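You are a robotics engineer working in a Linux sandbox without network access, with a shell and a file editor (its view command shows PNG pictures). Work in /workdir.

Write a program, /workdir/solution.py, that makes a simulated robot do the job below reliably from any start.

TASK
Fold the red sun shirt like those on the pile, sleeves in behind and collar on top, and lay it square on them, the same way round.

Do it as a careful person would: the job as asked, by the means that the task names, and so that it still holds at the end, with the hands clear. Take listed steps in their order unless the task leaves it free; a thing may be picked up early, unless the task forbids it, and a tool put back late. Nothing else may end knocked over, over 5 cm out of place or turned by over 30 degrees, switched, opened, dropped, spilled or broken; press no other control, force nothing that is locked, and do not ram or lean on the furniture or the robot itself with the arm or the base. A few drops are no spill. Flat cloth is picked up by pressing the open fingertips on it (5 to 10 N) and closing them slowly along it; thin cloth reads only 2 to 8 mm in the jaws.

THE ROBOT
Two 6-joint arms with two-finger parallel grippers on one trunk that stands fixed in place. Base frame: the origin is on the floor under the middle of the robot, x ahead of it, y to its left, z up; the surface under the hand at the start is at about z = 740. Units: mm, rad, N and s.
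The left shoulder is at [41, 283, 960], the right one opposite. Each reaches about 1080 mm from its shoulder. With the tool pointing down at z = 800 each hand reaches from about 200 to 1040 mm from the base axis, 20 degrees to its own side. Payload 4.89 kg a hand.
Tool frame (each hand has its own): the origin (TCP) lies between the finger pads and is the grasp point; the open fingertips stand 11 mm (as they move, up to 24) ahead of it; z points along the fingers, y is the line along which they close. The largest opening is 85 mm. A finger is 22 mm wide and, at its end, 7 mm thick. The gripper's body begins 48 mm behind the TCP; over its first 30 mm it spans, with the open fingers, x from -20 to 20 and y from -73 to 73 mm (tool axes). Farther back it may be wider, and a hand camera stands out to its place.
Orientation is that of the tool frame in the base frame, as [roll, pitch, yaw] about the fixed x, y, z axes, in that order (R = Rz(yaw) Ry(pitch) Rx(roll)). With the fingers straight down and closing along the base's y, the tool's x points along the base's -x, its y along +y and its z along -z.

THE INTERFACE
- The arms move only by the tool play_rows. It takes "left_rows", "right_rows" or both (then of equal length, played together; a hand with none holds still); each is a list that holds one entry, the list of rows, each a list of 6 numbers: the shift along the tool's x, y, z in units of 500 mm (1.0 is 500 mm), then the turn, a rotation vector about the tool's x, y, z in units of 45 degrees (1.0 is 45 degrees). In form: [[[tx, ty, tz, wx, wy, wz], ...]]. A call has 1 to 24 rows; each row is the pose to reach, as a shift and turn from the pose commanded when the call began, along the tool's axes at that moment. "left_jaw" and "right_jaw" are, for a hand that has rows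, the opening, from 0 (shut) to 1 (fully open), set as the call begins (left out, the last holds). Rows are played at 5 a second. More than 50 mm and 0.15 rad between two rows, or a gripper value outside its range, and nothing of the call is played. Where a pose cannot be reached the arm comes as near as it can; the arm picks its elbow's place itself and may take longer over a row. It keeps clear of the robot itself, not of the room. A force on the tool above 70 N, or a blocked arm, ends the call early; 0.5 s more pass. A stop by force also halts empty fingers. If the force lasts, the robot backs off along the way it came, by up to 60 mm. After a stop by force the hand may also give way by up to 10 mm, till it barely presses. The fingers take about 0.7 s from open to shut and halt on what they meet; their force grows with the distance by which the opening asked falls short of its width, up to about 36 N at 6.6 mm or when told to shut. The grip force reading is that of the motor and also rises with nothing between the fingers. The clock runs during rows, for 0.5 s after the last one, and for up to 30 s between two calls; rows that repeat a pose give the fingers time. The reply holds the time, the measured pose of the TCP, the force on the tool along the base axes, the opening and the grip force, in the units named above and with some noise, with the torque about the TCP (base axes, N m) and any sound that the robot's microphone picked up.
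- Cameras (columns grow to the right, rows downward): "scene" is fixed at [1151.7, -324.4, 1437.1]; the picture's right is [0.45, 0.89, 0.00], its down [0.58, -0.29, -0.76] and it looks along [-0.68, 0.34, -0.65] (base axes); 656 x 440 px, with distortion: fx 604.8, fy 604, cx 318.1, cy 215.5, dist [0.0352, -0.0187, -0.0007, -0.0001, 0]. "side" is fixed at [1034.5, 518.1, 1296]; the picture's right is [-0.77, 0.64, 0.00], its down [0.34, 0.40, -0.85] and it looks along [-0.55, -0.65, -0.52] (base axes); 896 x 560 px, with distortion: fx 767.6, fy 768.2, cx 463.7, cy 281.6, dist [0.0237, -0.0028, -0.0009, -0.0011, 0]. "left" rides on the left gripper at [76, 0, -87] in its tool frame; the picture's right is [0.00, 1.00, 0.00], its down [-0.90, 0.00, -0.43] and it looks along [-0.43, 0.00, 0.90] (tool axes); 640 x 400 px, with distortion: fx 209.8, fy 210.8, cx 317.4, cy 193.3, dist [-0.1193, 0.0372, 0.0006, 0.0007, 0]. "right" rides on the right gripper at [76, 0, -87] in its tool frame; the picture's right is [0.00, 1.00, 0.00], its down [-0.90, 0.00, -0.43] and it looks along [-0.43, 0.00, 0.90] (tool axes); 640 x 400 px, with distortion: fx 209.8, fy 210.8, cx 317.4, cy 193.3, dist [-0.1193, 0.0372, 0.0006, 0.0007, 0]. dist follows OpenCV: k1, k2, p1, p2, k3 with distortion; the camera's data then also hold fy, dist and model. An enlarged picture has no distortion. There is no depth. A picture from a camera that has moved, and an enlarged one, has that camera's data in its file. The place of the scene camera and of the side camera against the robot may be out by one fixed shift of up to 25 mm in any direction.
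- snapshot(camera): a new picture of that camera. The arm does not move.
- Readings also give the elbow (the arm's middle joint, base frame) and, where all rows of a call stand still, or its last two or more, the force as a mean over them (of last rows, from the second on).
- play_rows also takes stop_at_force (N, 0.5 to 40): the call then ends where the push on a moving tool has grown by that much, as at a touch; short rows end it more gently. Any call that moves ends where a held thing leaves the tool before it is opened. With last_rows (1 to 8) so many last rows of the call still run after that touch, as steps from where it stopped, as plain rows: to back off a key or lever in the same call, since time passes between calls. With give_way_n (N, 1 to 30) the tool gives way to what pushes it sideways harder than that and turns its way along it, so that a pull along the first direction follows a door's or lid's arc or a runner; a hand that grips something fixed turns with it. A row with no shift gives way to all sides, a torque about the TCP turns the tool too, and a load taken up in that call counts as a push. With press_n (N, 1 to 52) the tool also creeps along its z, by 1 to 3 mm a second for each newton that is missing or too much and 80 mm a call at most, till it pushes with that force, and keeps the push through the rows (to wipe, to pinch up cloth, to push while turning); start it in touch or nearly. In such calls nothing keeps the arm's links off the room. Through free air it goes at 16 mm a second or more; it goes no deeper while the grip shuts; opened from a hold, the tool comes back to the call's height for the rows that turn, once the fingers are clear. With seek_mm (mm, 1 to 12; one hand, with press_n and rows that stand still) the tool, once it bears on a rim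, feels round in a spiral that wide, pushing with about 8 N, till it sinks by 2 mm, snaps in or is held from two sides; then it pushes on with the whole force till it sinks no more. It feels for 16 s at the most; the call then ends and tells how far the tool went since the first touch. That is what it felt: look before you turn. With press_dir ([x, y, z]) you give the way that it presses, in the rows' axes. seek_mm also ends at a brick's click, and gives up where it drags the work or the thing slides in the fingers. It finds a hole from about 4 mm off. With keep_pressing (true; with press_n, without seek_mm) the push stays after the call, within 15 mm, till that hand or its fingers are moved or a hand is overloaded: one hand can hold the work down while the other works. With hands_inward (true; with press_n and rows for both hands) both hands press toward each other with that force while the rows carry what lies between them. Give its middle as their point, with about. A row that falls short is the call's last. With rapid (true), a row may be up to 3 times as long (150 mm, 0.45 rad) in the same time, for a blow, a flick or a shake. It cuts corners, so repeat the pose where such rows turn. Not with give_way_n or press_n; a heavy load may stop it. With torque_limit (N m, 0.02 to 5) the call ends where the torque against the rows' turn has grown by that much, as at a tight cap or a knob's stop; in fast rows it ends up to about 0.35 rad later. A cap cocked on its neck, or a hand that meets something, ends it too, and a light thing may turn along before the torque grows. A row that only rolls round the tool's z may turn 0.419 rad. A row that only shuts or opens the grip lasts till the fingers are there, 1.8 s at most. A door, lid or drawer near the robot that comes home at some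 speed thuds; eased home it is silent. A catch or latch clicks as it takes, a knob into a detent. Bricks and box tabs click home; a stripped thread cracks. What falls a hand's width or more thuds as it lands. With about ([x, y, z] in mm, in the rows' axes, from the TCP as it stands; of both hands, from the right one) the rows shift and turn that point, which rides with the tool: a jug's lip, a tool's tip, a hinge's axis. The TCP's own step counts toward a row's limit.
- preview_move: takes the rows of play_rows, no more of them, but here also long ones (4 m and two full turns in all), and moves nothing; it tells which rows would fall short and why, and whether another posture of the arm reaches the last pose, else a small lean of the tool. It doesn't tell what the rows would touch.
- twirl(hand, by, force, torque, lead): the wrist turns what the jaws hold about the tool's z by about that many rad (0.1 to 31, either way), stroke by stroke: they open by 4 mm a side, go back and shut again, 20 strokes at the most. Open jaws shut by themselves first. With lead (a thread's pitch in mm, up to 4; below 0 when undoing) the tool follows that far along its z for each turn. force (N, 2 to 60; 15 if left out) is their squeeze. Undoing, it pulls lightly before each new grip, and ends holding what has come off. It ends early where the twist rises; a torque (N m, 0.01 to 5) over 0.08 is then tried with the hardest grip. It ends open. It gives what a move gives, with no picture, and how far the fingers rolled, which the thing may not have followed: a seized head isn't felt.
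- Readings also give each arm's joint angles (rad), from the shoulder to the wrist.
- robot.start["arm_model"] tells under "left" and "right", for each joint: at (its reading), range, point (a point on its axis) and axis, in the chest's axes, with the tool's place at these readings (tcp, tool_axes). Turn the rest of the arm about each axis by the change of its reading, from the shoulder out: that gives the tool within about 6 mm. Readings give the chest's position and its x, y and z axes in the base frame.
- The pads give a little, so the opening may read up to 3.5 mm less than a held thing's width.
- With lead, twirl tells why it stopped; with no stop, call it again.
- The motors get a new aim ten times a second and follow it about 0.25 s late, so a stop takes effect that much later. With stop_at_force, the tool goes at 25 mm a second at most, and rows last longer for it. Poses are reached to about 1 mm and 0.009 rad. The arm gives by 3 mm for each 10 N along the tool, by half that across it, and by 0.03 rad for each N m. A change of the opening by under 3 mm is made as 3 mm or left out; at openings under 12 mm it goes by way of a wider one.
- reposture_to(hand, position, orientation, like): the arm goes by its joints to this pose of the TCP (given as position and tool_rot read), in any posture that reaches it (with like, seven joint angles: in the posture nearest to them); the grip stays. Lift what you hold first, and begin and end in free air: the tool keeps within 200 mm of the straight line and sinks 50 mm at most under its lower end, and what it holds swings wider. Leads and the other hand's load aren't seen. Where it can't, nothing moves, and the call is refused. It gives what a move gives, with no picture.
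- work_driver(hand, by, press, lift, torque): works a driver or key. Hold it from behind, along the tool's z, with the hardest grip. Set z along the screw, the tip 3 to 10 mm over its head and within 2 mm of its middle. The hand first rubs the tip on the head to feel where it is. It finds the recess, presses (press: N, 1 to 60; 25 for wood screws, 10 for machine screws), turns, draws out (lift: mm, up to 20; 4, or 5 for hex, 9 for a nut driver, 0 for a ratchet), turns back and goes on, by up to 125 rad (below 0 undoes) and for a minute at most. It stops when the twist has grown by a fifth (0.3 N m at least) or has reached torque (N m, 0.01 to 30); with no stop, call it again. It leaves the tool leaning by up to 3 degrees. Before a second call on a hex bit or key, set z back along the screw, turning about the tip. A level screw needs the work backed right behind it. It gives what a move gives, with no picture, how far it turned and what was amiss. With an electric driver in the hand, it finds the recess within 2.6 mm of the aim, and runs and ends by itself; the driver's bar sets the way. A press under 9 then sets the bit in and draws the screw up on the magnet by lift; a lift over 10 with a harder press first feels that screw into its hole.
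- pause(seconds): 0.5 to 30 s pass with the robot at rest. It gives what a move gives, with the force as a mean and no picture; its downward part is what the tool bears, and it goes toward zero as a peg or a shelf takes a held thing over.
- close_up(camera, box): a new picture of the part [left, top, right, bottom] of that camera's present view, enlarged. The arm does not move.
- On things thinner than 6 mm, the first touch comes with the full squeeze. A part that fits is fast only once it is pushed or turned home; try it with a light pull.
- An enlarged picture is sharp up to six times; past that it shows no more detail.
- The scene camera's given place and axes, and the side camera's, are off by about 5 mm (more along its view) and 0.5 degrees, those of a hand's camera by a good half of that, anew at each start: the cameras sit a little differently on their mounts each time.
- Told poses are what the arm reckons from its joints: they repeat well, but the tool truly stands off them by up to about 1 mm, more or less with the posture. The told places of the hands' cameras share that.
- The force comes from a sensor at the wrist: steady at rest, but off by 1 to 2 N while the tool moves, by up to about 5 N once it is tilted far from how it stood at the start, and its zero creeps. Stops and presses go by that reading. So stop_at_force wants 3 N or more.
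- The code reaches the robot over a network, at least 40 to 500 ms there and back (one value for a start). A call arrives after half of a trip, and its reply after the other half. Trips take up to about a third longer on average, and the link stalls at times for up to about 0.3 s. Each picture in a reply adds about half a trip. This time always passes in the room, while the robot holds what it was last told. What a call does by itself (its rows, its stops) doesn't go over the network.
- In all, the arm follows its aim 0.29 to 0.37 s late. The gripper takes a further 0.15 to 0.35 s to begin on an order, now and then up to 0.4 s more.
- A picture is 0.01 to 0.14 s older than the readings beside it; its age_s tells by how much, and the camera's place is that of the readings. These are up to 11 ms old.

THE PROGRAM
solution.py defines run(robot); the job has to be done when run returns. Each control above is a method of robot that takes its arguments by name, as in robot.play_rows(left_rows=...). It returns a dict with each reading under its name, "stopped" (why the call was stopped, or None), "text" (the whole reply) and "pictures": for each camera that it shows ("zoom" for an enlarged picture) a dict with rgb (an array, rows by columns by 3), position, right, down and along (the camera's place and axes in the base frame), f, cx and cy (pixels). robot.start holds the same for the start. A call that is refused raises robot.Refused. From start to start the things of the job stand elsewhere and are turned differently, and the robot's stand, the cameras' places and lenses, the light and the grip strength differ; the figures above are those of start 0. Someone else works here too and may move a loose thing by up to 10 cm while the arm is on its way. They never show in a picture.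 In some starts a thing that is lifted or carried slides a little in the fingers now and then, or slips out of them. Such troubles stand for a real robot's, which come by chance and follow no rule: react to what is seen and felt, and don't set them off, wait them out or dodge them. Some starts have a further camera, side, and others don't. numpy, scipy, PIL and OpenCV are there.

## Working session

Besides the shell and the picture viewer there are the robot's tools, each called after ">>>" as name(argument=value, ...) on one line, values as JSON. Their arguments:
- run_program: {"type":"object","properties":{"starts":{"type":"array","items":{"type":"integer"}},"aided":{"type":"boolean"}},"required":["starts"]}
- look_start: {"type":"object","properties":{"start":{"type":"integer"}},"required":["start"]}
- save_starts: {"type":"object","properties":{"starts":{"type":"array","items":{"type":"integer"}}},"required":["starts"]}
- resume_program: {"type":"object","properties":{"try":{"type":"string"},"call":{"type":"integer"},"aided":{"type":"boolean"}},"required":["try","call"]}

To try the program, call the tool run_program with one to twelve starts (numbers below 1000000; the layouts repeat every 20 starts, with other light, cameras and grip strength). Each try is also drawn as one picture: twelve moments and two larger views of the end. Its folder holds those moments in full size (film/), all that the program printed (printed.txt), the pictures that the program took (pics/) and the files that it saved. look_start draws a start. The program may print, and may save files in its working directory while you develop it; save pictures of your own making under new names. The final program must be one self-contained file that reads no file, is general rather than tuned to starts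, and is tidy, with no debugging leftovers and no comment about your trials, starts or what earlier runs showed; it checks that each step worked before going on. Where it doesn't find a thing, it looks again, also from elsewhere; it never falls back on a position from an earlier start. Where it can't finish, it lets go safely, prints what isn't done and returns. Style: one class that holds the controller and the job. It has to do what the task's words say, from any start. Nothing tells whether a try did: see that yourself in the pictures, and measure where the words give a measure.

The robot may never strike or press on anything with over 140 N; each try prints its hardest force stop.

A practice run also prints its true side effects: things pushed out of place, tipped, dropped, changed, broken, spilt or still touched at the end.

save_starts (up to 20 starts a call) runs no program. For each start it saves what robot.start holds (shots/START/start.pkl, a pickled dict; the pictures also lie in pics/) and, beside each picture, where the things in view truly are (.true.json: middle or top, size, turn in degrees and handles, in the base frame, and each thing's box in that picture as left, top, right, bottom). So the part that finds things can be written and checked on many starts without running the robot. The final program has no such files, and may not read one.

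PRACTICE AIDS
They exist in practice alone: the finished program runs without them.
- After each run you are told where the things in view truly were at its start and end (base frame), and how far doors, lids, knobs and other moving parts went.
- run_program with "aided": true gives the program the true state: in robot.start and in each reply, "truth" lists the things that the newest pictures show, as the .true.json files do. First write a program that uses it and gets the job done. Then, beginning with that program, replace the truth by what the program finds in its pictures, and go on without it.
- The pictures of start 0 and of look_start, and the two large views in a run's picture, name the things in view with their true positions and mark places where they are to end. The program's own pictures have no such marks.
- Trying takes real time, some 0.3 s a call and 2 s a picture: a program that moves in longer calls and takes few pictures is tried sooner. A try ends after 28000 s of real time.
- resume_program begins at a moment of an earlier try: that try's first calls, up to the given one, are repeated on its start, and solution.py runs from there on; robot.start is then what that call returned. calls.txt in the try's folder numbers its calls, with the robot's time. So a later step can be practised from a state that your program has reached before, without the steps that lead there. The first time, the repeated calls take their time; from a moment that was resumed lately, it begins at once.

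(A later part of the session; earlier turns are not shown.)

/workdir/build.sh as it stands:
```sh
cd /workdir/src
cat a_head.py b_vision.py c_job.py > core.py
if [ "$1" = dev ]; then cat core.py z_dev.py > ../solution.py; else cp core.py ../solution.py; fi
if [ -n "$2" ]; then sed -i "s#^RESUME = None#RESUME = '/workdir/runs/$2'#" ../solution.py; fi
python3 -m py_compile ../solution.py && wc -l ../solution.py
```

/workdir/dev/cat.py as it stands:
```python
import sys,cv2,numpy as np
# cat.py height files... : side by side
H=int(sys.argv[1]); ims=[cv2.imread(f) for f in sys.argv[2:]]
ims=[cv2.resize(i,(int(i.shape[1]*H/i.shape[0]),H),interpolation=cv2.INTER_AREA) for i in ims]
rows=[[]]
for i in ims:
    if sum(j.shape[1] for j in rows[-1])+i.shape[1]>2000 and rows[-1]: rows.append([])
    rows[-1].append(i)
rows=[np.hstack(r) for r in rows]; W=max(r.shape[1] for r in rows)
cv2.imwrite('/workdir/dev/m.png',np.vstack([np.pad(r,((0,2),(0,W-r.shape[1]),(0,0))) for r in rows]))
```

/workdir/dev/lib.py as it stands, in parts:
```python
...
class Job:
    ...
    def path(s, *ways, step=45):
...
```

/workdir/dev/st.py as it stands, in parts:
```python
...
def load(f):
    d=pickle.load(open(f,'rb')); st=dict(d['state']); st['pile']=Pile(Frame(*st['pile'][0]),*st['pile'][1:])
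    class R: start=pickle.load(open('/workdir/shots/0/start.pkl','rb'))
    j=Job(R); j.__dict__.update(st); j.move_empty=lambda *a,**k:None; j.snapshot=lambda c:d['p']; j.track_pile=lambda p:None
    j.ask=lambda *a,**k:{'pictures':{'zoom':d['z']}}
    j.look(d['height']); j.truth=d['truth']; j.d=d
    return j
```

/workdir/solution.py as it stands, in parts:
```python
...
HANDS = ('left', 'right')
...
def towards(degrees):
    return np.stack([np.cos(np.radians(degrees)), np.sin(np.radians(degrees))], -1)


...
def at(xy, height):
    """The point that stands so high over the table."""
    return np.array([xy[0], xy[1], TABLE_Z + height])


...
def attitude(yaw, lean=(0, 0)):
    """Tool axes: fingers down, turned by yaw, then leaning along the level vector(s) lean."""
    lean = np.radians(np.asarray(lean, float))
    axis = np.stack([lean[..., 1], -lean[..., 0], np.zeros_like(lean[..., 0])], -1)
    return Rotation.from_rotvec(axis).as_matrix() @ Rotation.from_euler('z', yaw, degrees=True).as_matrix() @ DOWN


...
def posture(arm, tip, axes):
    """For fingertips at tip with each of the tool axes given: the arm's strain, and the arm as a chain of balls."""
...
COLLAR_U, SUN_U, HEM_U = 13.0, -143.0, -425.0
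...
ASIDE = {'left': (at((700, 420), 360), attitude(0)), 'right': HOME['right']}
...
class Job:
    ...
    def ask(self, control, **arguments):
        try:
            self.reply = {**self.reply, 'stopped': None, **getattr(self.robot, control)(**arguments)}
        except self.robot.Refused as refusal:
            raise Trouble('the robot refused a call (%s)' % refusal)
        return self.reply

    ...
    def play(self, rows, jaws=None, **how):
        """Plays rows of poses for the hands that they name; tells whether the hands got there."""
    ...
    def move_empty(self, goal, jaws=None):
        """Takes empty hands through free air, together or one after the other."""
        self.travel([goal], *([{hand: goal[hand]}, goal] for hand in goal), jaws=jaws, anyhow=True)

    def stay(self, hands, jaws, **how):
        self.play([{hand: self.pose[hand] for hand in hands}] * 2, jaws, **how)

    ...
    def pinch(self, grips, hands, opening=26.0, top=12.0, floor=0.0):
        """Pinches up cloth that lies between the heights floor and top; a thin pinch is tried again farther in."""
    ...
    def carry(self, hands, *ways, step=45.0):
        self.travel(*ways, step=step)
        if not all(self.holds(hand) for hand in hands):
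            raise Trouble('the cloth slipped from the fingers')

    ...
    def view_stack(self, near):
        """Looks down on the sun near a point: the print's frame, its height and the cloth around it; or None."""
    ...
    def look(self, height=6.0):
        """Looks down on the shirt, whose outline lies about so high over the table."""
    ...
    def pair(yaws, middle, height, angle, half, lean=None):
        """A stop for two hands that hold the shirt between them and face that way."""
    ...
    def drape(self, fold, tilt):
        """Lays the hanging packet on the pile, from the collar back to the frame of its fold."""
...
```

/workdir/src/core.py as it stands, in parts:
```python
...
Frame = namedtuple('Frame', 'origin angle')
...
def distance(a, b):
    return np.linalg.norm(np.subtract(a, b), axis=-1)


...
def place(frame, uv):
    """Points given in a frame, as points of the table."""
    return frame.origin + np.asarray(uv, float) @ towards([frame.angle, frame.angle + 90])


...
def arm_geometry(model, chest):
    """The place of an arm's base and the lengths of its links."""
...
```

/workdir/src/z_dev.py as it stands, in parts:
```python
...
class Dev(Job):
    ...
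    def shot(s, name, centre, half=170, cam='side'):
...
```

```bash
cd /workdir; cat > dev/piles.py <<'E'
import sys; sys.path.insert(0,'/workdir/src')
from core import *
import json,glob,pickle
def pile(k):
    T=[x for f in glob.glob(f'/workdir/shots/{k}/pics/*.true.json')+glob.glob(f'/workdir/shots/{k+100}/pics/*.true.json') for x in json.load(open(f))['things'] if 'folded' in x['name'] and x['centre'][2]>765]
    if not T: T=[dict(centre={2:[870,-308],13:[908,-232],17:[908,-263]}[k],yaw={2:-31,13:17,17:-16}[k]-90)]
    return Frame(np.array(T[0]['centre'][:2],float),T[0]['yaw']+90)
if __name__=='__main__':
  for k in range(20):
    c=pile(k); s=pickle.load(open(f'/workdir/shots/{k}/start.pkl','rb'))
    arm=arm_geometry(s['arm_model']['left'],np.array(s['chest position'])); b=arm['base']
    if k==0: print(arm)
    print(k,c.origin,c.angle,np.round(b),'farleft %.0f nearleft %.0f nearright %.0f'%tuple(distance(place(c,p),b[:2]) for p in ((114,75),(-100,75),(-95,-94))))
E
python3 dev/piles.py
```

```text
{'base': array([ 60.3, 420. , 960.2]), 'upper': np.float64(424.9956872011296), 'fore': np.float64(392.09963980615606), 'shoulder': np.float64(-138.01955), 'offset': np.float64(-134.00696000000002), 'wrist': np.float64(99.93116999999988), 'hand': np.float64(242.03668)}
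0 [ 832. -353.] 18.0 [ 60. 420. 960.] farleft 1086 nearleft 982 nearright 1140
1 [ 831. -305.] -2.0 [ 60. 420. 960.] farleft 1102 nearleft 934 nearright 1057
2 [ 881. -309.] -31.0 [ 60. 420. 960.] farleft 1200 nearleft 987 nearright 1028
3 [ 871. -261.] 6.0 [ 60. 420. 960.] farleft 1092 nearleft 936 nearright 1069
4 [ 816. -356.] 18.0 [ 60. 420. 960.] farleft 1075 nearleft 974 nearright 1133
5 [ 857. -288.] -12.0 [ 60. 420. 960.] farleft 1135 nearleft 942 nearright 1038
6 [ 859. -299.] 7.0 [ 60. 420. 960.] farleft 1101 nearleft 953 nearright 1091
7 [ 822. -335.] -12.0 [ 60. 420. 960.] farleft 1135 nearleft 948 nearright 1052
8 [ 810. -255.] 27.0 [ 60. 420. 960.] farleft 989 nearleft 906 nearright 1070
9 [ 842. -252.] 15.0 [ 60. 420. 960.] farleft 1042 nearleft 914 nearright 1063
10 [ 907. -271.] -7.0 [ 60. 420. 960.] farleft 1156 nearleft 968 nearright 1071
11 [ 846. -310.] 26.0 [ 60. 420. 960.] farleft 1052 nearleft 969 nearright 1133
12 [ 856. -261.] -25.0 [ 60. 420. 960.] farleft 1142 nearleft 932 nearright 988
13 [ 908. -233.] 16.0 [ 60. 420. 960.] farleft 1086 nearleft 951 nearright 1098
14 [ 804. -246.] 12.0 [ 60. 420. 960.] farleft 1015 nearleft 880 nearright 1027
15 [ 874. -269.] 4.0 [ 60. 420. 960.] farleft 1104 nearleft 943 nearright 1072
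16 [ 926. -302.] -17.0 [ 60. 420. 960.] farleft 1209 nearleft 1007 nearright 1084
17 [ 908. -263.] -16 [ 60. 420. 960.] farleft 1170 nearleft 968 nearright 1045
18 [ 839. -335.] -18.0 [ 60. 420. 960.] farleft 1160 nearleft 962 nearright 1049
19 [ 893. -248.] -32.0 [ 60. 420. 960.] farleft 1176 nearleft 962 nearright 990
```

```bash
cd /workdir; sed -n 105,120p runs/028_start8/calls.txt | cut -c1-160; cat dev/st.py; grep -A12 '> stack' runs/022_start{1,4,8,12}/log.txt | cut -c1-170
```

```text
105 255.3 s play_rows
106 259.2 s play_rows
107 264.9 s play_rows
108 267.0 s play_rows
109 268.4 s play_rows
110 271.8 s play_rows
111 272.3 s snapshot
112 273.0 s close_up
113 277.3 s play_rows
114 278.8 s play_rows
115 281.4 s play_rows
116 284.4 s play_rows
117 288.1 s play_rows
118 288.5 s snapshot
119 289.1 s close_up
120 289.7 s snapshot
import sys; sys.path.insert(0,'/workdir/src')
from core import *
import pickle,glob
def load(f):
    d=pickle.load(open(f,'rb')); st=dict(d['state']); st['pile']=Pile(Frame(*st['pile'][0]),*st['pile'][1:])
    class R: start=pickle.load(open('/workdir/shots/0/start.pkl','rb'))
    j=Job(R); j.__dict__.update(st); j.move_empty=lambda *a,**k:None; j.snapshot=lambda c:d['p']; j.track_pile=lambda p:None
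    j.ask=lambda *a,**k:{'pictures':{'zoom':d['z']}}
    j.look(d['height']); j.truth=d['truth']; j.d=d
    return j
runs/022_start1/log.txt:  > stack [[[825, 69], 4.4]]
runs/022_start1/log.txt-    play 121 15  t 289.9 L [698, 419, 358] yaw0 lean0 e3 w85.1 R [843, 69, 94] yaw94 lean20 e4 w42.5  real 7
runs/022_start1/log.txt-    play 122 2  t 291.3 R [840, 69, 39] yaw94 lean20 e1 w42.5  real 1
runs/022_start1/log.txt-    play 123 3 {'stop_at_force': 4} t 293.7 R [840, 69, 8] yaw94 lean20 e12 w42.8  real 21
runs/022_start1/log.txt-    play 124 2 {'press_n': 6} t 295.8 R [841, 70, 12] yaw94 lean20 e3 w8.5  real 23
runs/022_start1/log.txt-    play 125 13  t 299.3 R [903, 76, 297] yaw94 lean30 e4 w7.6  real 44
runs/022_start1/log.txt-    play 126 24  t 305.0 R [944, -307, 291] yaw-91 lean35 e4 w7.2  real 72
runs/022_start1/log.txt-    play 127 21  t 310.0 R [736, -302, 56] yaw-91 lean55 e2 w7.2  real 64
runs/022_start1/log.txt-    play 128 2  t 311.7 R [736, -302, 56] yaw-91 lean55 e0 w36.4  real 14
runs/022_start1/log.txt-    play 129 10  t 314.6 R [666, -302, 172] yaw-91 lean30 e1 w36.4  real 10
runs/022_start1/log.txt-    play 130 13  t 318.1 R [833, -360, 270] yaw0 lean2 e2 w84.8  real 4
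runs/022_start1/log.txt-    play 132 4  t 320.1 R [836, -249, 269] yaw0 lean0 e2 w84.8  real 2
runs/022_start1/log.txt-STACK ([803, -310], 1.8, np.float64(90.5))
--
runs/022_start4/log.txt:  > stack [[[838, 88], 5.9]]
runs/022_start4/log.txt-    play 121 18  t 258.5 L [699, 419, 360] yaw-0 lean0 e1 w84.8 R [855, 88, 95] yaw96 lean20 e3 w42.4  real 5
runs/022_start4/log.txt-    play 122 2  t 259.6 R [852, 90, 39] yaw96 lean20 e1 w42.4  real 3
runs/022_start4/log.txt-    play 123 3 {'stop_at_force': 4} t 261.8 R [852, 89, 8] yaw96 lean20 e12 w42.4  real 23
runs/022_start4/log.txt-    play 124 2 {'press_n': 6} t 264.5 R [852, 90, 6] yaw96 lean20 e2 w6.3  real 34
runs/022_start4/log.txt-    play 125 13  t 267.7 R [917, 94, 295] yaw96 lean35 e5 w4.8  real 42
runs/022_start4/log.txt-    play 126 24  t 273.2 R [914, -243, 294] yaw-47 lean28 e3 w4.4  real 64
runs/022_start4/log.txt-    play 127 4  t 274.7 R [925, -317, 290] yaw-71 lean35 e0 w4.4  real 12
runs/022_start4/log.txt-    play 128 21  t 279.5 R [725, -386, 56] yaw-71 lean55 e1 w4.4  real 57
runs/022_start4/log.txt-    play 129 2  t 281.6 R [724, -386, 56] yaw-71 lean55 e1 w36.3  real 20
runs/022_start4/log.txt-    play 130 10  t 284.3 R [660, -408, 172] yaw-71 lean30 e2 w36.3  real 7
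runs/022_start4/log.txt-    play 131 11  t 287.1 R [821, -425, 270] yaw-0 lean4 e1 w85.3  real 3
runs/022_start4/log.txt-    play 133 4  t 288.8 R [823, -315, 269] yaw-0 lean1 e2 w85.3  real 1
--
runs/022_start8/log.txt:  > stack [[[824, 174], -2.0]]
runs/022_start8/log.txt-    play 110 12  t 277.4 L [701, 419, 357] yaw0 lean0 e3 w85.1 R [839, 174, 96] yaw88 lean22 e1 w42.6  real 6
runs/022_start8/log.txt-    play 111 2  t 279.8 R [839, 174, 38] yaw88 lean22 e1 w42.6  real 7
runs/022_start8/log.txt-    play 112 3 {'stop_at_force': 4} t 282.2 R [839, 174, 10] yaw88 lean22 e14 w42.6  real 18
runs/022_start8/log.txt-    play 113 2 {'press_n': 6} t 285.2 R [839, 174, 8] yaw88 lean22 e1 w4.6  real 34
runs/022_start8/log.txt-    play 114 13  t 289.1 R [903, 171, 295] yaw88 lean50 e6 w4.2  real 41
runs/022_start8/log.txt-    play 115 22  t 294.7 R [917, -200, 290] yaw-62 lean36 e1 w4.2  real 57
runs/022_start8/log.txt-    play 116 21  t 299.9 R [731, -299, 56] yaw-62 lean56 e0 w4.2  real 71
runs/022_start8/log.txt-    play 117 2  t 302.0 R [731, -299, 57] yaw-62 lean56 e1 w36.5  real 21
runs/022_start8/log.txt-    play 118 10  t 305.0 R [670, -331, 172] yaw-62 lean30 e1 w36.1  real 14
runs/022_start8/log.txt-    play 119 10  t 308.1 R [823, -328, 270] yaw-0 lean4 e2 w84.7  real 4
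runs/022_start8/log.txt-    play 121 4  t 310.5 R [825, -220, 270] yaw-0 lean1 e1 w84.7  real 2
runs/022_start8/log.txt-STACK ([811, -255], 27.5, np.float64(79.5))
--
runs/022_start12/log.txt:  > stack [[[825, 155], -1.6]]
runs/022_start12/log.txt-    play 106 12  t 270.5 L [701, 419, 358] yaw-0 lean0 e3 w85.3 R [833, 154, 94] yaw88 lean21 e6 w42.1  real 4
runs/022_start12/log.txt-    play 107 2  t 271.7 R [840, 155, 40] yaw88 lean21 e1 w42.1  real 4
runs/022_start12/log.txt-    play 108 3 {'stop_at_force': 4} t 274.1 R [840, 155, 10] yaw88 lean21 e14 w42.1  real 23
runs/022_start12/log.txt-    play 109 2 {'press_n': 6} t 276.1 R [841, 155, 11] yaw88 lean21 e2 w7.6  real 23
runs/022_start12/log.txt-    play 110 13  t 279.4 R [905, 154, 296] yaw88 lean40 e4 w6.8  real 41
runs/022_start12/log.txt-    play 111 24  t 285.1 R [955, -254, 294] yaw-85 lean29 e4 w6.5  real 64
runs/022_start12/log.txt-    play 112 4  t 286.9 R [969, -305, 290] yaw-114 lean35 e1 w6.5  real 19
runs/022_start12/log.txt-    play 113 21  t 291.9 R [773, -221, 57] yaw-114 lean55 e2 w6.5  real 57
runs/022_start12/log.txt-    play 114 2  t 293.7 R [773, -221, 58] yaw-114 lean55 e0 w36.5  real 17
runs/022_start12/log.txt-    play 115 10  t 296.5 R [712, -192, 173] yaw-114 lean30 e0 w36.5  real 13
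runs/022_start12/log.txt-    play 116 17  t 300.8 R [871, -296, 269] yaw0 lean2 e2 w85.3  real 4
runs/022_start12/log.txt-    play 118 4  t 302.7 R [869, -186, 270] yaw-0 lean5 e1 w85.3  real 2
```

```bash
cd /workdir; cat > dev/exp_f.py <<'E'

OPEN, DEPTH, LEAN = 72, 27, 15
def _work(s):
    packet = Frame(np.array([819., 187.]), -8.0)
    yaw, spot = packet.angle + 90, place(packet, (DEPTH, 0))
    tilts = np.arange(0, 31, 5)
    ways = attitude(yaw, LEAN * towards(packet.angle) + tilts[:, None] * towards(yaw))
    best = np.argmin(0.2 * tilts ** 2 + sum(posture(s.arms['right'], at(spot, h), ways)[0] for h in (4, 40)))
    s.look(14)
    s.pinch({'left': ASIDE['left'], 'right': (at(spot, 4), ways[best])}, ['right'], OPEN, 25)
    s.shot('pinch', at(spot, 20), 110, 'side')
    s.carry(['right'], [{'right': (at(place(packet, (along, side)), height), yaw)} for along, side, height in ((40, -10, 90), (60, -50, 190))], step=30)
    s.shot('half', s.pose['right'][0] - [0, 0, 90], 150, 'side')
    s.carry(['right'], [{'right': (at((800, 0), 290), attitude(yaw))}], step=30)
    s.shot('hang', s.pose['right'][0] - [0, 0, 110], 150, 'side')
    s.shot('hang', s.pose['right'][0] - [0, 0, 110], 150, 'scene')
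    sun = s.pile.sun
    s.drape(Frame(place(sun, (COLLAR_U - SUN_U - s.pile.length, 0)), sun.angle), 0)
    s.view_stack(sun.origin)
Dev.work = _work
E
bash build.sh dev 028_start8/st04.pkl; cat dev/exp_f.py >> solution.py
```

```text
1185 ../solution.py
```

>>> resume_program(try="028_start8", call=112)

```text
start 8: the program ran to its end; ended at 300 s after 15 calls; force stops 0; side effects: shirt is still touched; picture: runs/029_start8/film.png
truly, at the start (base frame, mm): red sun shirt middle [822.0, 9.0, 766.0], its own corners (two of the hem, then the upper outer ends) [[840.0, 1.0, 741.0], [806.0, 60.0, 741.0], [784.0, 96.0, 745.0], [888.0, -64.0, 741.0]], the middle of its top edge [822.0, 124.0, 741.0], 24% lying open; folded sun shirt middle [810.0, -255.0, 771.0], turned -63.0 degrees; folded sun shirt middle [823.0, -261.0, 750.0], turned -65.0 degrees
truly, at the end (base frame, mm): red sun shirt middle [754.0, -313.0, 870.0], its own corners (two of the hem, then the upper outer ends) [[737.0, -345.0, 785.0], [781.0, -361.0, 811.0], [850.0, -262.0, 788.0], [678.0, -303.0, 748.0]], the middle of its top edge [756.0, -275.0, 783.0], 17% lying open; folded sun shirt middle [810.0, -255.0, 771.0], turned -63.0 degrees; folded sun shirt middle [823.0, -261.0, 750.0], turned -65.0 degrees
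```

```bash
cd /workdir; cat runs/029_start8/log.txt | cut -c1-170; python3 dev/cat.py 400 runs/029_start8/s0*.png
```

```text
    play 1 1  t 274.4 L [800, 199, 430] yaw0 lean8 e1 w85.1 R [760, -330, 250] yaw0 lean0 e0 w85.1  real 1
LOOK 1 call 3 t 274.4 fold
    play 4 14  t 279.9 L [700, 420, 361] yaw0 lean0 e1 w85.1 R [846, 183, 94] yaw82 lean25 e1 w72.6  real 2
    play 5 2  t 281.3 R [846, 183, 39] yaw82 lean25 e0 w72.6  real 1
    play 6 3 {'stop_at_force': 4} t 283.9 R [846, 183, 7] yaw82 lean25 e11 w72.6  real 4
    play 7 2 {'press_n': 6} t 290.1 R [847, 183, 7] yaw82 lean25 e1 w6.1  real 32
    play 10 7  t 293.8 R [871, 130, 186] yaw82 lean25 e4 w5.7  real 17
Not done: the shirt does not lie folded on the pile, because a path is out of reach.
    play 13 12  t 298.4 L [700, 420, 361] yaw-0 lean0 e1 w85.1 R [760, -330, 250] yaw0 lean0 e0 w5.3  real 22
TRUTH None
END t 298.4 size None edges 628.25 578.25
```

View /workdir/dev/m.png

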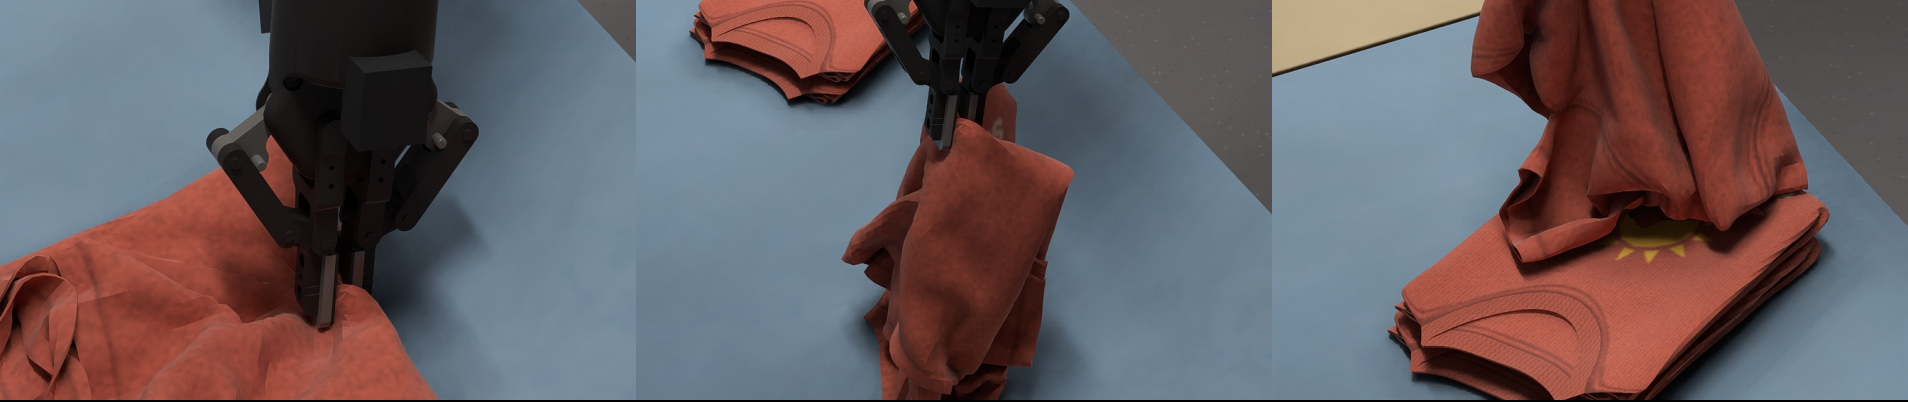

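```bash
cd /workdir; ls runs/029_start8/film runs/029_start8/pics; python3 dev/cat.py 480 runs/029_start8/film/0[6-9]* runs/029_start8/film/1* runs/029_start8/s02*
```

```text
runs/029_start8/film:
00_179s.png
01_190s.png
02_201s.png
03_201s.png
04_215s.png
05_229s.png
06_242s.png
07_255s.png
08_272s.png
09_272s.png
10_290s.png
11_300s.png

runs/029_start8/pics:
145_zoom.json
145_zoom.png
147_left.json
147_left.png
148_zoom.json
148_zoom.png
154_side.json
154_side.png
155_zoom.json
155_zoom.png
157_side.json
157_side.png
158_zoom.json
158_zoom.png
160_side.json
160_side.png
161_zoom.json
161_zoom.png
```

View /workdir/dev/m.png

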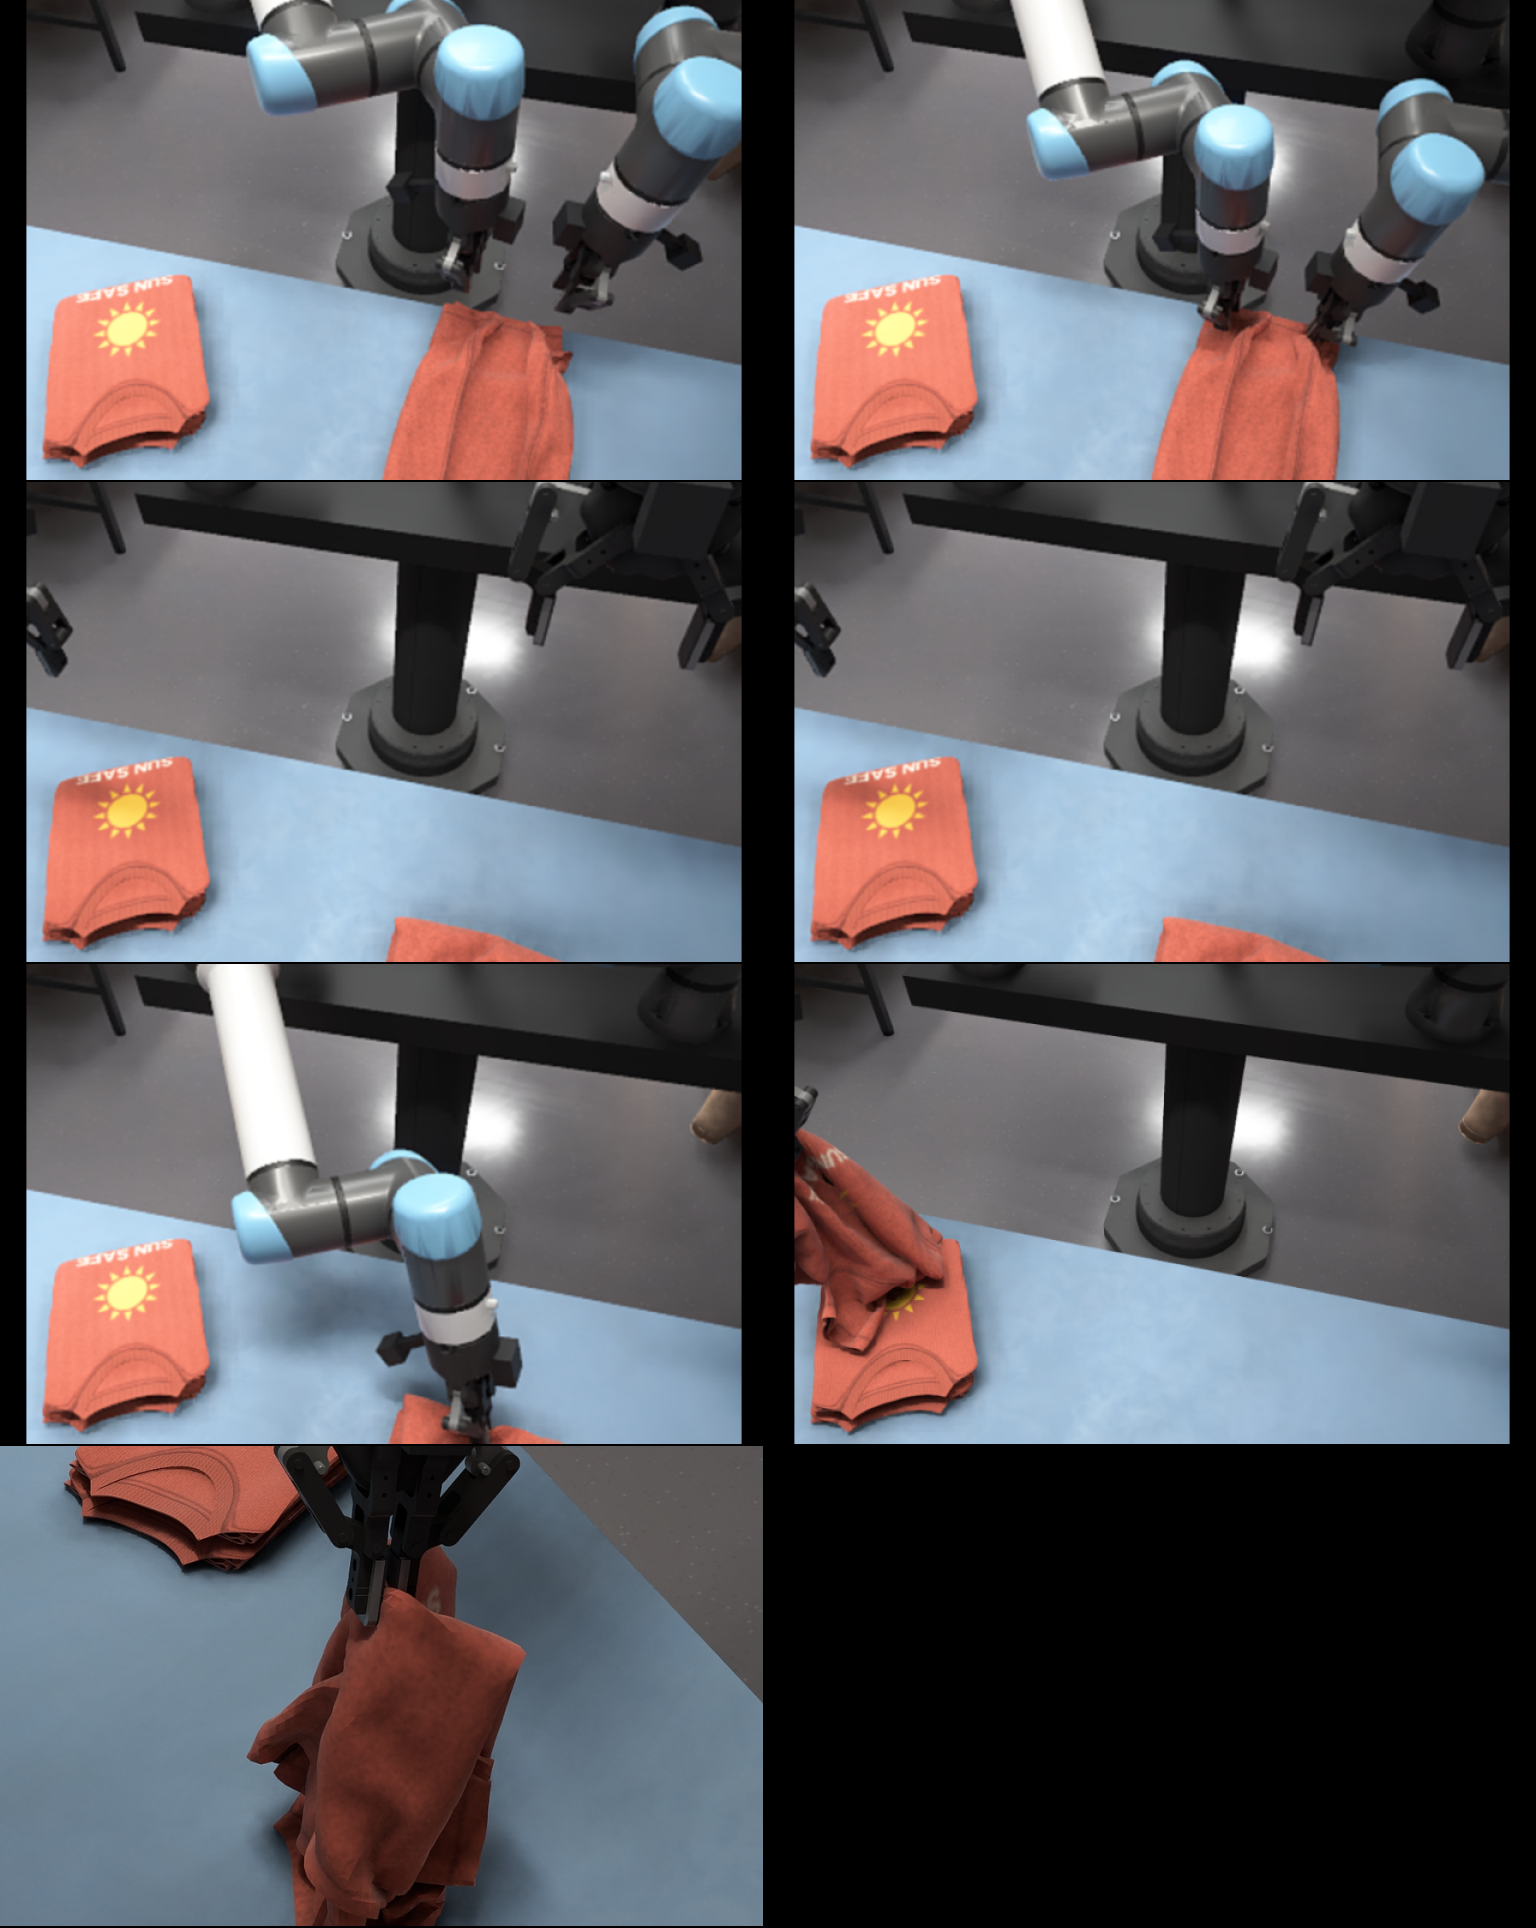

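```bash
cd /workdir
cat > dev/exp_g.py <<'E'

def _work(s):
    packet = Frame(np.array([819., 187.]), -8.0)
    s.look(14)
    half = 70
    spots = {h: place(packet, (13, side * half)) for h, side in zip(HANDS, (1, -1))}
    grips, strain = s.grips(spots, packet.angle, 10)
    print('strain', strain)
    s.pinch(grips, HANDS, 40, 25)
    yaws = {h: s.yaw(h) - packet.angle for h in HANDS}
    half = distance(s.spot('left'), s.spot('right')) / 2
    mid = (s.spot('left') + s.spot('right')) / 2
    s.carry(HANDS, [s.pair(yaws, mid + (a * towards(packet.angle) + [0, b]), h, packet.angle, half) for a, b, h in ((20, -10, 90), (70, -40, 200), (50, -80, 300))], step=30)
    s.shot('hang', (s.pose['right'][0] + s.pose['left'][0]) / 2 - [0, 0, 110], 150, 'side')
    sun = s.pile.sun
    F = Frame(place(sun, (COLLAR_U - SUN_U - s.pile.length, 0)), sun.angle)
    stop = lambda along, h: s.pair(yaws, place(F, (along, 0)), s.pile.height + h, F.angle, half)
    def lean(st, l=60, r=45):
        out = {}
        for h, (tip, yaw) in st.items():
            side = 1 if h == 'left' else -1
            out[h] = (tip, attitude(yaw, (l if h == 'left' else r) * towards(F.angle - (25 if h == 'left' else -15))))
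        return out
    A = 120
    s.carry(HANDS, [s.pair(yaws, np.array([800., -80.]), 300, 10, half), lean(stop(A, 245))], step=30)
    s.shot('ready', at(place(F, (150, 0)), 130), 190, 'side')
    axes = {h: s.pose[h][1] for h in HANDS}
    rows = lambda path: [{h: (stop(a, z)[h][0], axes[h]) for h in HANDS} for a, z in path]
    for name, path in (('b100', [(A - 49, 245), (A - 98, 245), (A - 49, 245), (A, 245), (A, 196), (A - 10, 150), (A - 25, 110)]),
                       ('b100e', [(A - 49, 245), (A - 98, 245), (A - 49, 245), (A - 3, 228), (A, 180), (A - 10, 135), (A - 25, 110)]),
                       ('b100l', [(A - 49, 245), (A - 98, 245), (A - 49, 245), (A, 245), (A, 235), (A, 186), (A - 10, 140), (A - 25, 110)])):
        s.ask('pause', seconds=1.5)
        s.play(rows(path))
        s.shot(name, at(place(F, (150, 0)), 80), 170, 'side')
        s.play(rows([(A - 10, 145), (A, 180), (A, 215), (A, 245)]))
    s.play(rows([(A, 210), (A - 5, 180), (A - 25, 150), (A - 50, 120), (A - 80, 90), (A - 110, 65), (A - 140, 45), (A - 170, 25), (A - 200, 12)]))
    s.shot('short', at(place(F, (80, 0)), 60), 190, 'side')
    s.play(rows([(a, 12) for a in np.linspace(A - 200, 12, 7)[1:]]))
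    s.shot('pushed', at(place(F, (80, 0)), 60), 190, 'side')
    s.stay(HANDS, {h: 36 for h in HANDS})
    s.play(rows([(-20, 25), (-50, 45), (-50, 90), (-50, 130)]))
    s.move_empty({'left': ASIDE['left']})
    s.view_stack(sun.origin)
Dev.work = _work
E
bash build.sh dev 028_start8/st04.pkl; cat dev/exp_g.py >> solution.py
```

```text
1185 ../solution.py
```

>>> resume_program(try="028_start8", call=112)

```text
start 8: the program ran to its end; ended at 351 s after 44 calls; force stops 0; side effects: none; picture: runs/030_start8/film.png
truly, at the start (base frame, mm): red sun shirt middle [822.0, 9.0, 766.0], its own corners (two of the hem, then the upper outer ends) [[840.0, 1.0, 741.0], [806.0, 60.0, 741.0], [784.0, 96.0, 745.0], [888.0, -64.0, 741.0]], the middle of its top edge [822.0, 124.0, 741.0], 24% lying open; folded sun shirt middle [810.0, -255.0, 771.0], turned -63.0 degrees; folded sun shirt middle [823.0, -261.0, 750.0], turned -65.0 degrees
truly, at the end (base frame, mm): red sun shirt middle [773.0, -287.0, 784.0], its own corners (two of the hem, then the upper outer ends) [[879.0, -291.0, 801.0], [769.0, -166.0, 782.0], [796.0, -206.0, 805.0], [853.0, -304.0, 801.0]], the middle of its top edge [862.0, -228.0, 783.0], 26% lying open; folded sun shirt middle [849.0, -228.0, 771.0], turned -59.0 degrees; folded sun shirt middle [842.0, -246.0, 750.0], turned -63.0 degrees
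```

```bash
cd /workdir; cat runs/030_start8/log.txt | cut -c1-190; python3 dev/cat.py 440 runs/030_start8/s0*.png
```

```text
    play 1 1  t 274.4 L [801, 200, 430] yaw0 lean8 e1 w85.1 R [760, -330, 250] yaw-0 lean0 e0 w85.1  real 1
LOOK 1 call 3 t 274.4 fold
strain 0.0
    play 4 12  t 279.5 L [841, 255, 96] yaw-88 lean0 e1 w39.9 R [824, 123, 95] yaw72 lean15 e1 w39.9  real 4
    play 5 2  t 280.9 L [841, 255, 39] yaw-88 lean0 e1 w39.9 R [825, 123, 39] yaw72 lean15 e0 w39.9  real 3
    play 6 3 {'stop_at_force': 4} t 283.6 L [841, 254, 8] yaw-88 lean0 e12 w40.3  real 13
    play 7 2 {'press_n': 6} t 285.7 L [841, 255, 9] yaw-88 lean0 e1 w6.5  real 13
    play 8 3 {'stop_at_force': 4} t 288.2 R [825, 123, 10] yaw72 lean15 e14 w39.9  real 19
    play 9 2 {'press_n': 6} t 290.3 R [825, 123, 12] yaw72 lean15 e2 w5.3  real 20
    play 10 13  t 294.1 L [890, 167, 301] yaw-88 lean10 e2 w6.1 R [873, 37, 296] yaw72 lean25 e4 w4.6  real 25
    play 13 17  t 300.6 L [790, -192, 287] yaw-52 lean60 e2 w5.3 R [852, -309, 288] yaw108 lean45 e1 w4.2  real 30
    play 17 7  t 307.5 L [767, -206, 152] yaw-52 lean60 e1 w5.3 R [830, -321, 153] yaw108 lean45 e1 w4.2  real 25
    play 20 4  t 311.4 L [789, -194, 287] yaw-52 lean60 e1 w5.3 R [853, -310, 288] yaw108 lean45 e1 w4.2  real 23
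    play 22 7  t 316.2 L [768, -206, 151] yaw-52 lean60 e1 w5.3 R [831, -322, 153] yaw108 lean45 e1 w4.2  real 24
    play 25 4  t 319.3 L [789, -194, 287] yaw-52 lean60 e1 w5.3 R [852, -310, 288] yaw108 lean45 e1 w4.2  real 19
    play 27 8  t 324.4 L [767, -206, 152] yaw-52 lean60 e1 w5.3 R [830, -322, 152] yaw108 lean45 e1 w4.2  real 21
    play 30 4  t 327.4 L [789, -194, 286] yaw-52 lean60 e1 w5.3 R [852, -310, 288] yaw108 lean45 e1 w4.2  real 18
    play 31 9  t 330.4 L [613, -288, 53] yaw-52 lean60 e1 w5.3 R [676, -405, 55] yaw108 lean45 e1 w4.2  real 29
    play 34 6  t 333.8 L [694, -245, 54] yaw-52 lean60 e1 w5.3 R [757, -362, 55] yaw108 lean45 e1 w4.2  real 32
    play 37 2  t 337.1 L [694, -245, 54] yaw-52 lean60 e1 w36.1 R [758, -361, 55] yaw108 lean45 e1 w36.1  real 19
    play 38 4  t 338.9 L [639, -274, 171] yaw-52 lean60 e1 w36.1 R [702, -390, 172] yaw108 lean45 e0 w36.1  real 9
    play 39 18  t 343.6 L [700, 419, 359] yaw-0 lean0 e1 w36.5  real 4
    play 40 17  t 348.1 R [824, -329, 271] yaw0 lean3 e1 w85.1  real 3
STACK None
    play 42 2  t 350.1 L [700, 419, 359] yaw-0 lean0 e1 w36.5 R [760, -330, 250] yaw0 lean0 e1 w85.1  real 2
TRUTH None
END t 350.1 size None edges 628.25 578.25
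```

View /workdir/dev/m.png

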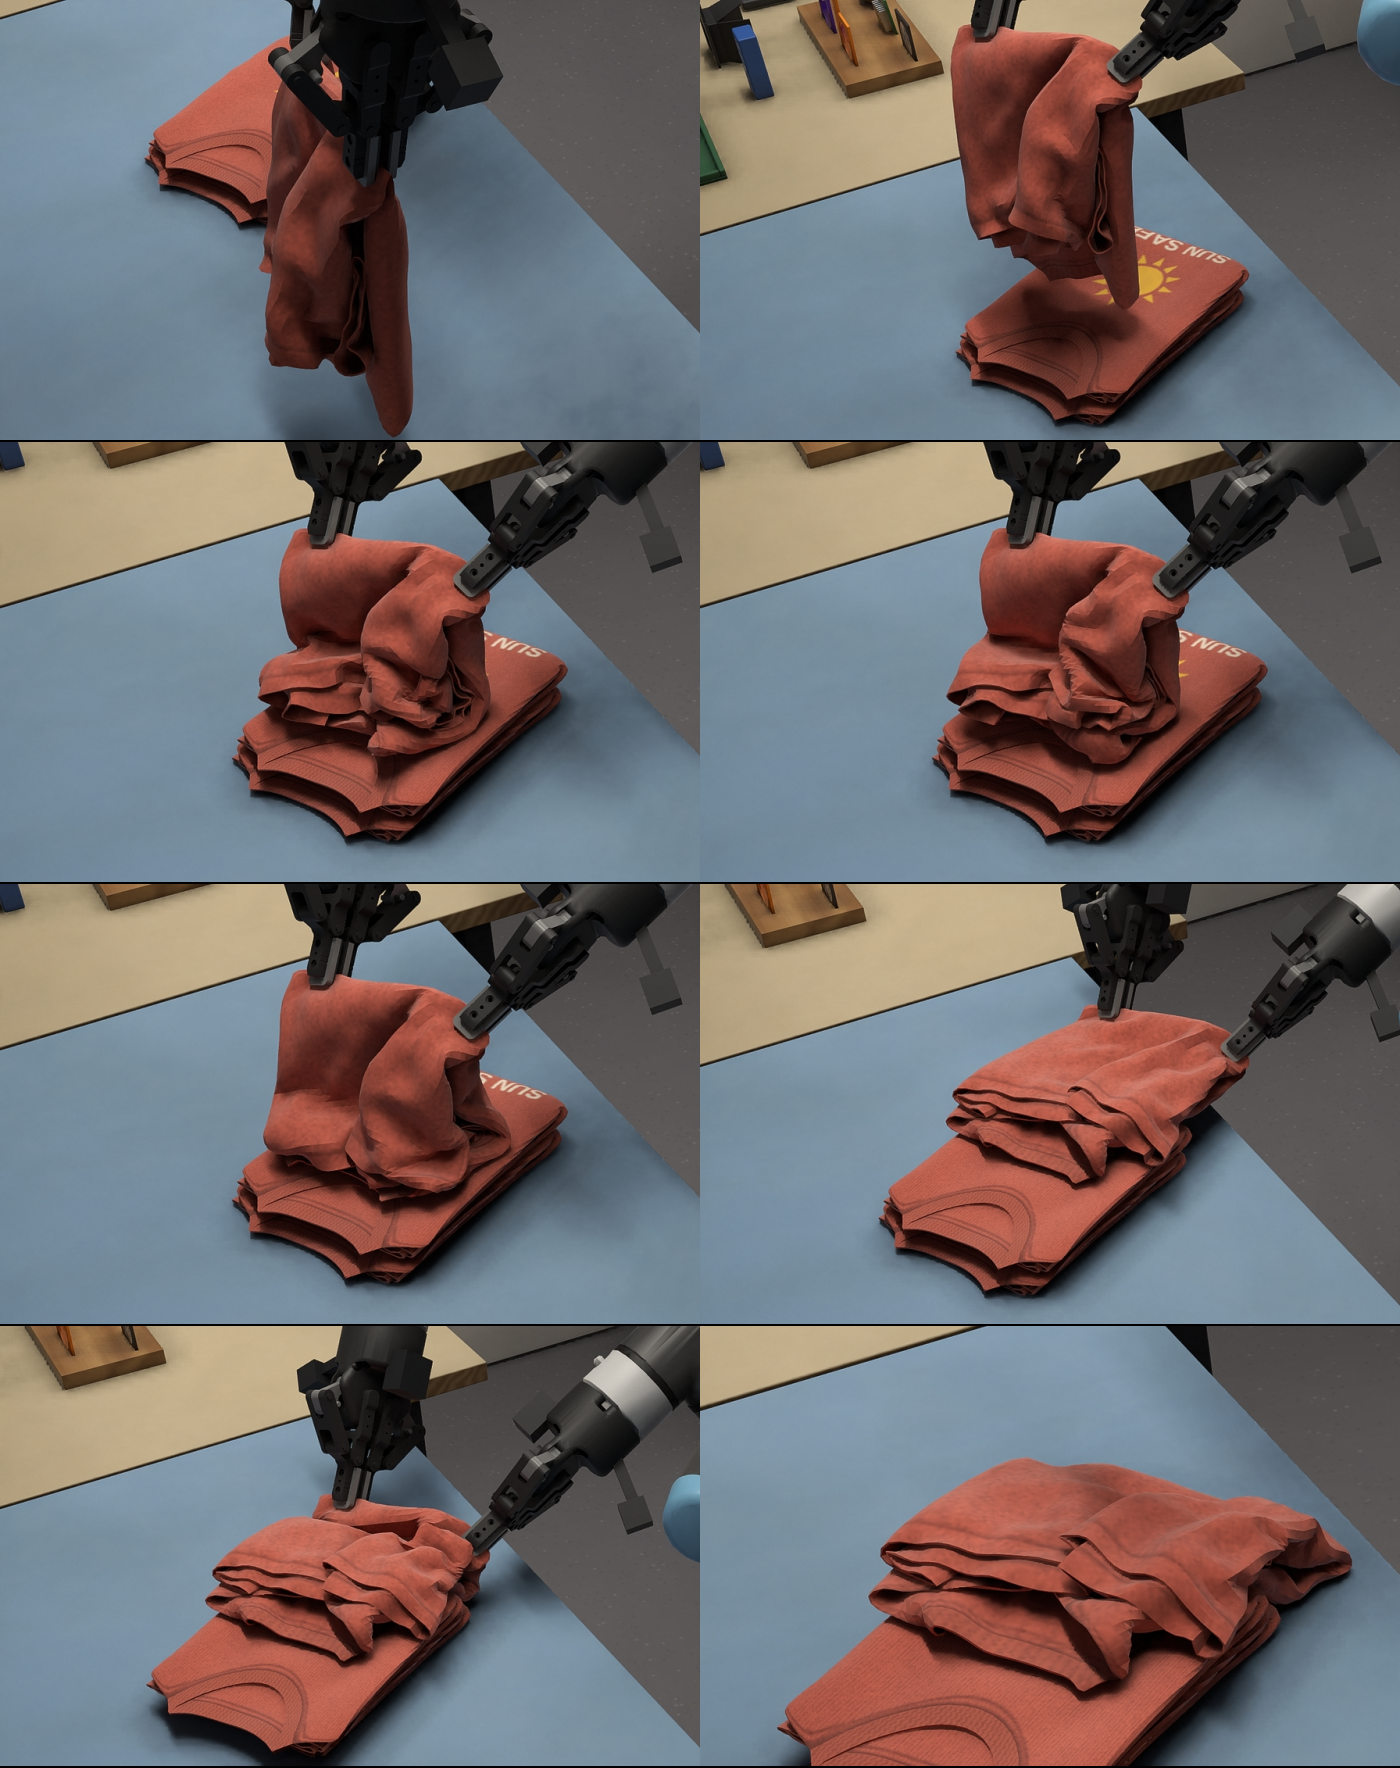

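```bash
cd /workdir
cd dev; python3 cat.py 300 $(ls ../runs/022_start*/0*_turn.png); grep -h "turn /\|turn sun" ../runs/022_start*/log.txt | cut -c1-150; grep -c . /dev/null; for d in ../runs/022_start*; do echo $d $(ls $d | grep '^[0-9].*png' | tr '\n' ' '); done
```

```text
0
../runs/022_start0 01_stack.png 02_None.png 03_strip.png 04_pair.png 05_pair.png 06_turn.png 07_hem.png 08_fold.png 09_fold.png 10_fold.png 11_stack.png
../runs/022_start1 01_stack.png 02_None.png 03_strip.png 04_pair.png 05_hem.png 06_turn.png 07_hem.png 08_fold.png 09_fold.png 10_fold.png 11_stack.png
../runs/022_start12 01_stack.png 02_None.png 03_strip.png 04_pair.png 05_turn.png 06_hem.png 07_fold.png 08_fold.png 09_fold.png 10_stack.png
../runs/022_start13 01_stack.png 02_None.png 03_strip.png 04_pair.png 05_hem.png 06_turn.png 07_None.png 08_strip.png 09_pair.png 10_pair.png 11_strip.png 12_pair.png
../runs/022_start14 01_stack.png 02_None.png 03_strip.png 04_pair.png 05_hem.png 06_turn.png 07_hem.png 08_fold.png 09_fold.png 10_fold.png 11_stack.png
../runs/022_start16 01_stack.png 02_None.png 03_strip.png 04_pair.png 05_hem.png 06_turn.png 07_hem.png 08_fold.png 09_fold.png 10_fold.png 11_stack.png
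../runs/022_start19 01_stack.png 02_None.png 03_strip.png 04_pair.png 05_hem.png 06_turn.png 07_hem.png 08_fold.png 09_fold.png 10_fold.png 11_stack.png
../runs/022_start2 01_stack.png 02_None.png 03_strip.png 04_pair.png 05_hem.png 06_turn.png 07_None.png 08_strip.png 09_pair.png 10_pair.png 11_turn.png 12_hem.png
../runs/022_start4 01_stack.png 02_None.png 03_strip.png 04_pair.png 05_hem.png 06_turn.png 07_hem.png 08_fold.png 09_fold.png 10_fold.png 11_stack.png
../runs/022_start6 01_stack.png 02_None.png 03_strip.png 04_pair.png 05_pair.png 06_hem.png 07_turn.png 08_hem.png 09_fold.png 10_fold.png 11_fold.png 12_stack.png
../runs/022_start8 01_stack.png 02_None.png 03_strip.png 04_pair.png 05_turn.png 06_hem.png 07_fold.png 08_fold.png 09_fold.png 10_stack.png
../runs/022_start9 01_stack.png 02_None.png 03_strip.png 04_pair.png 05_None.png 06_strip.png 07_pair.png 08_strip.png 09_pair.png 10_pair.png 11_turn.png 12_hem.png 13_fold.png 14_fold.png 15_fold.png 16_stack.png
```

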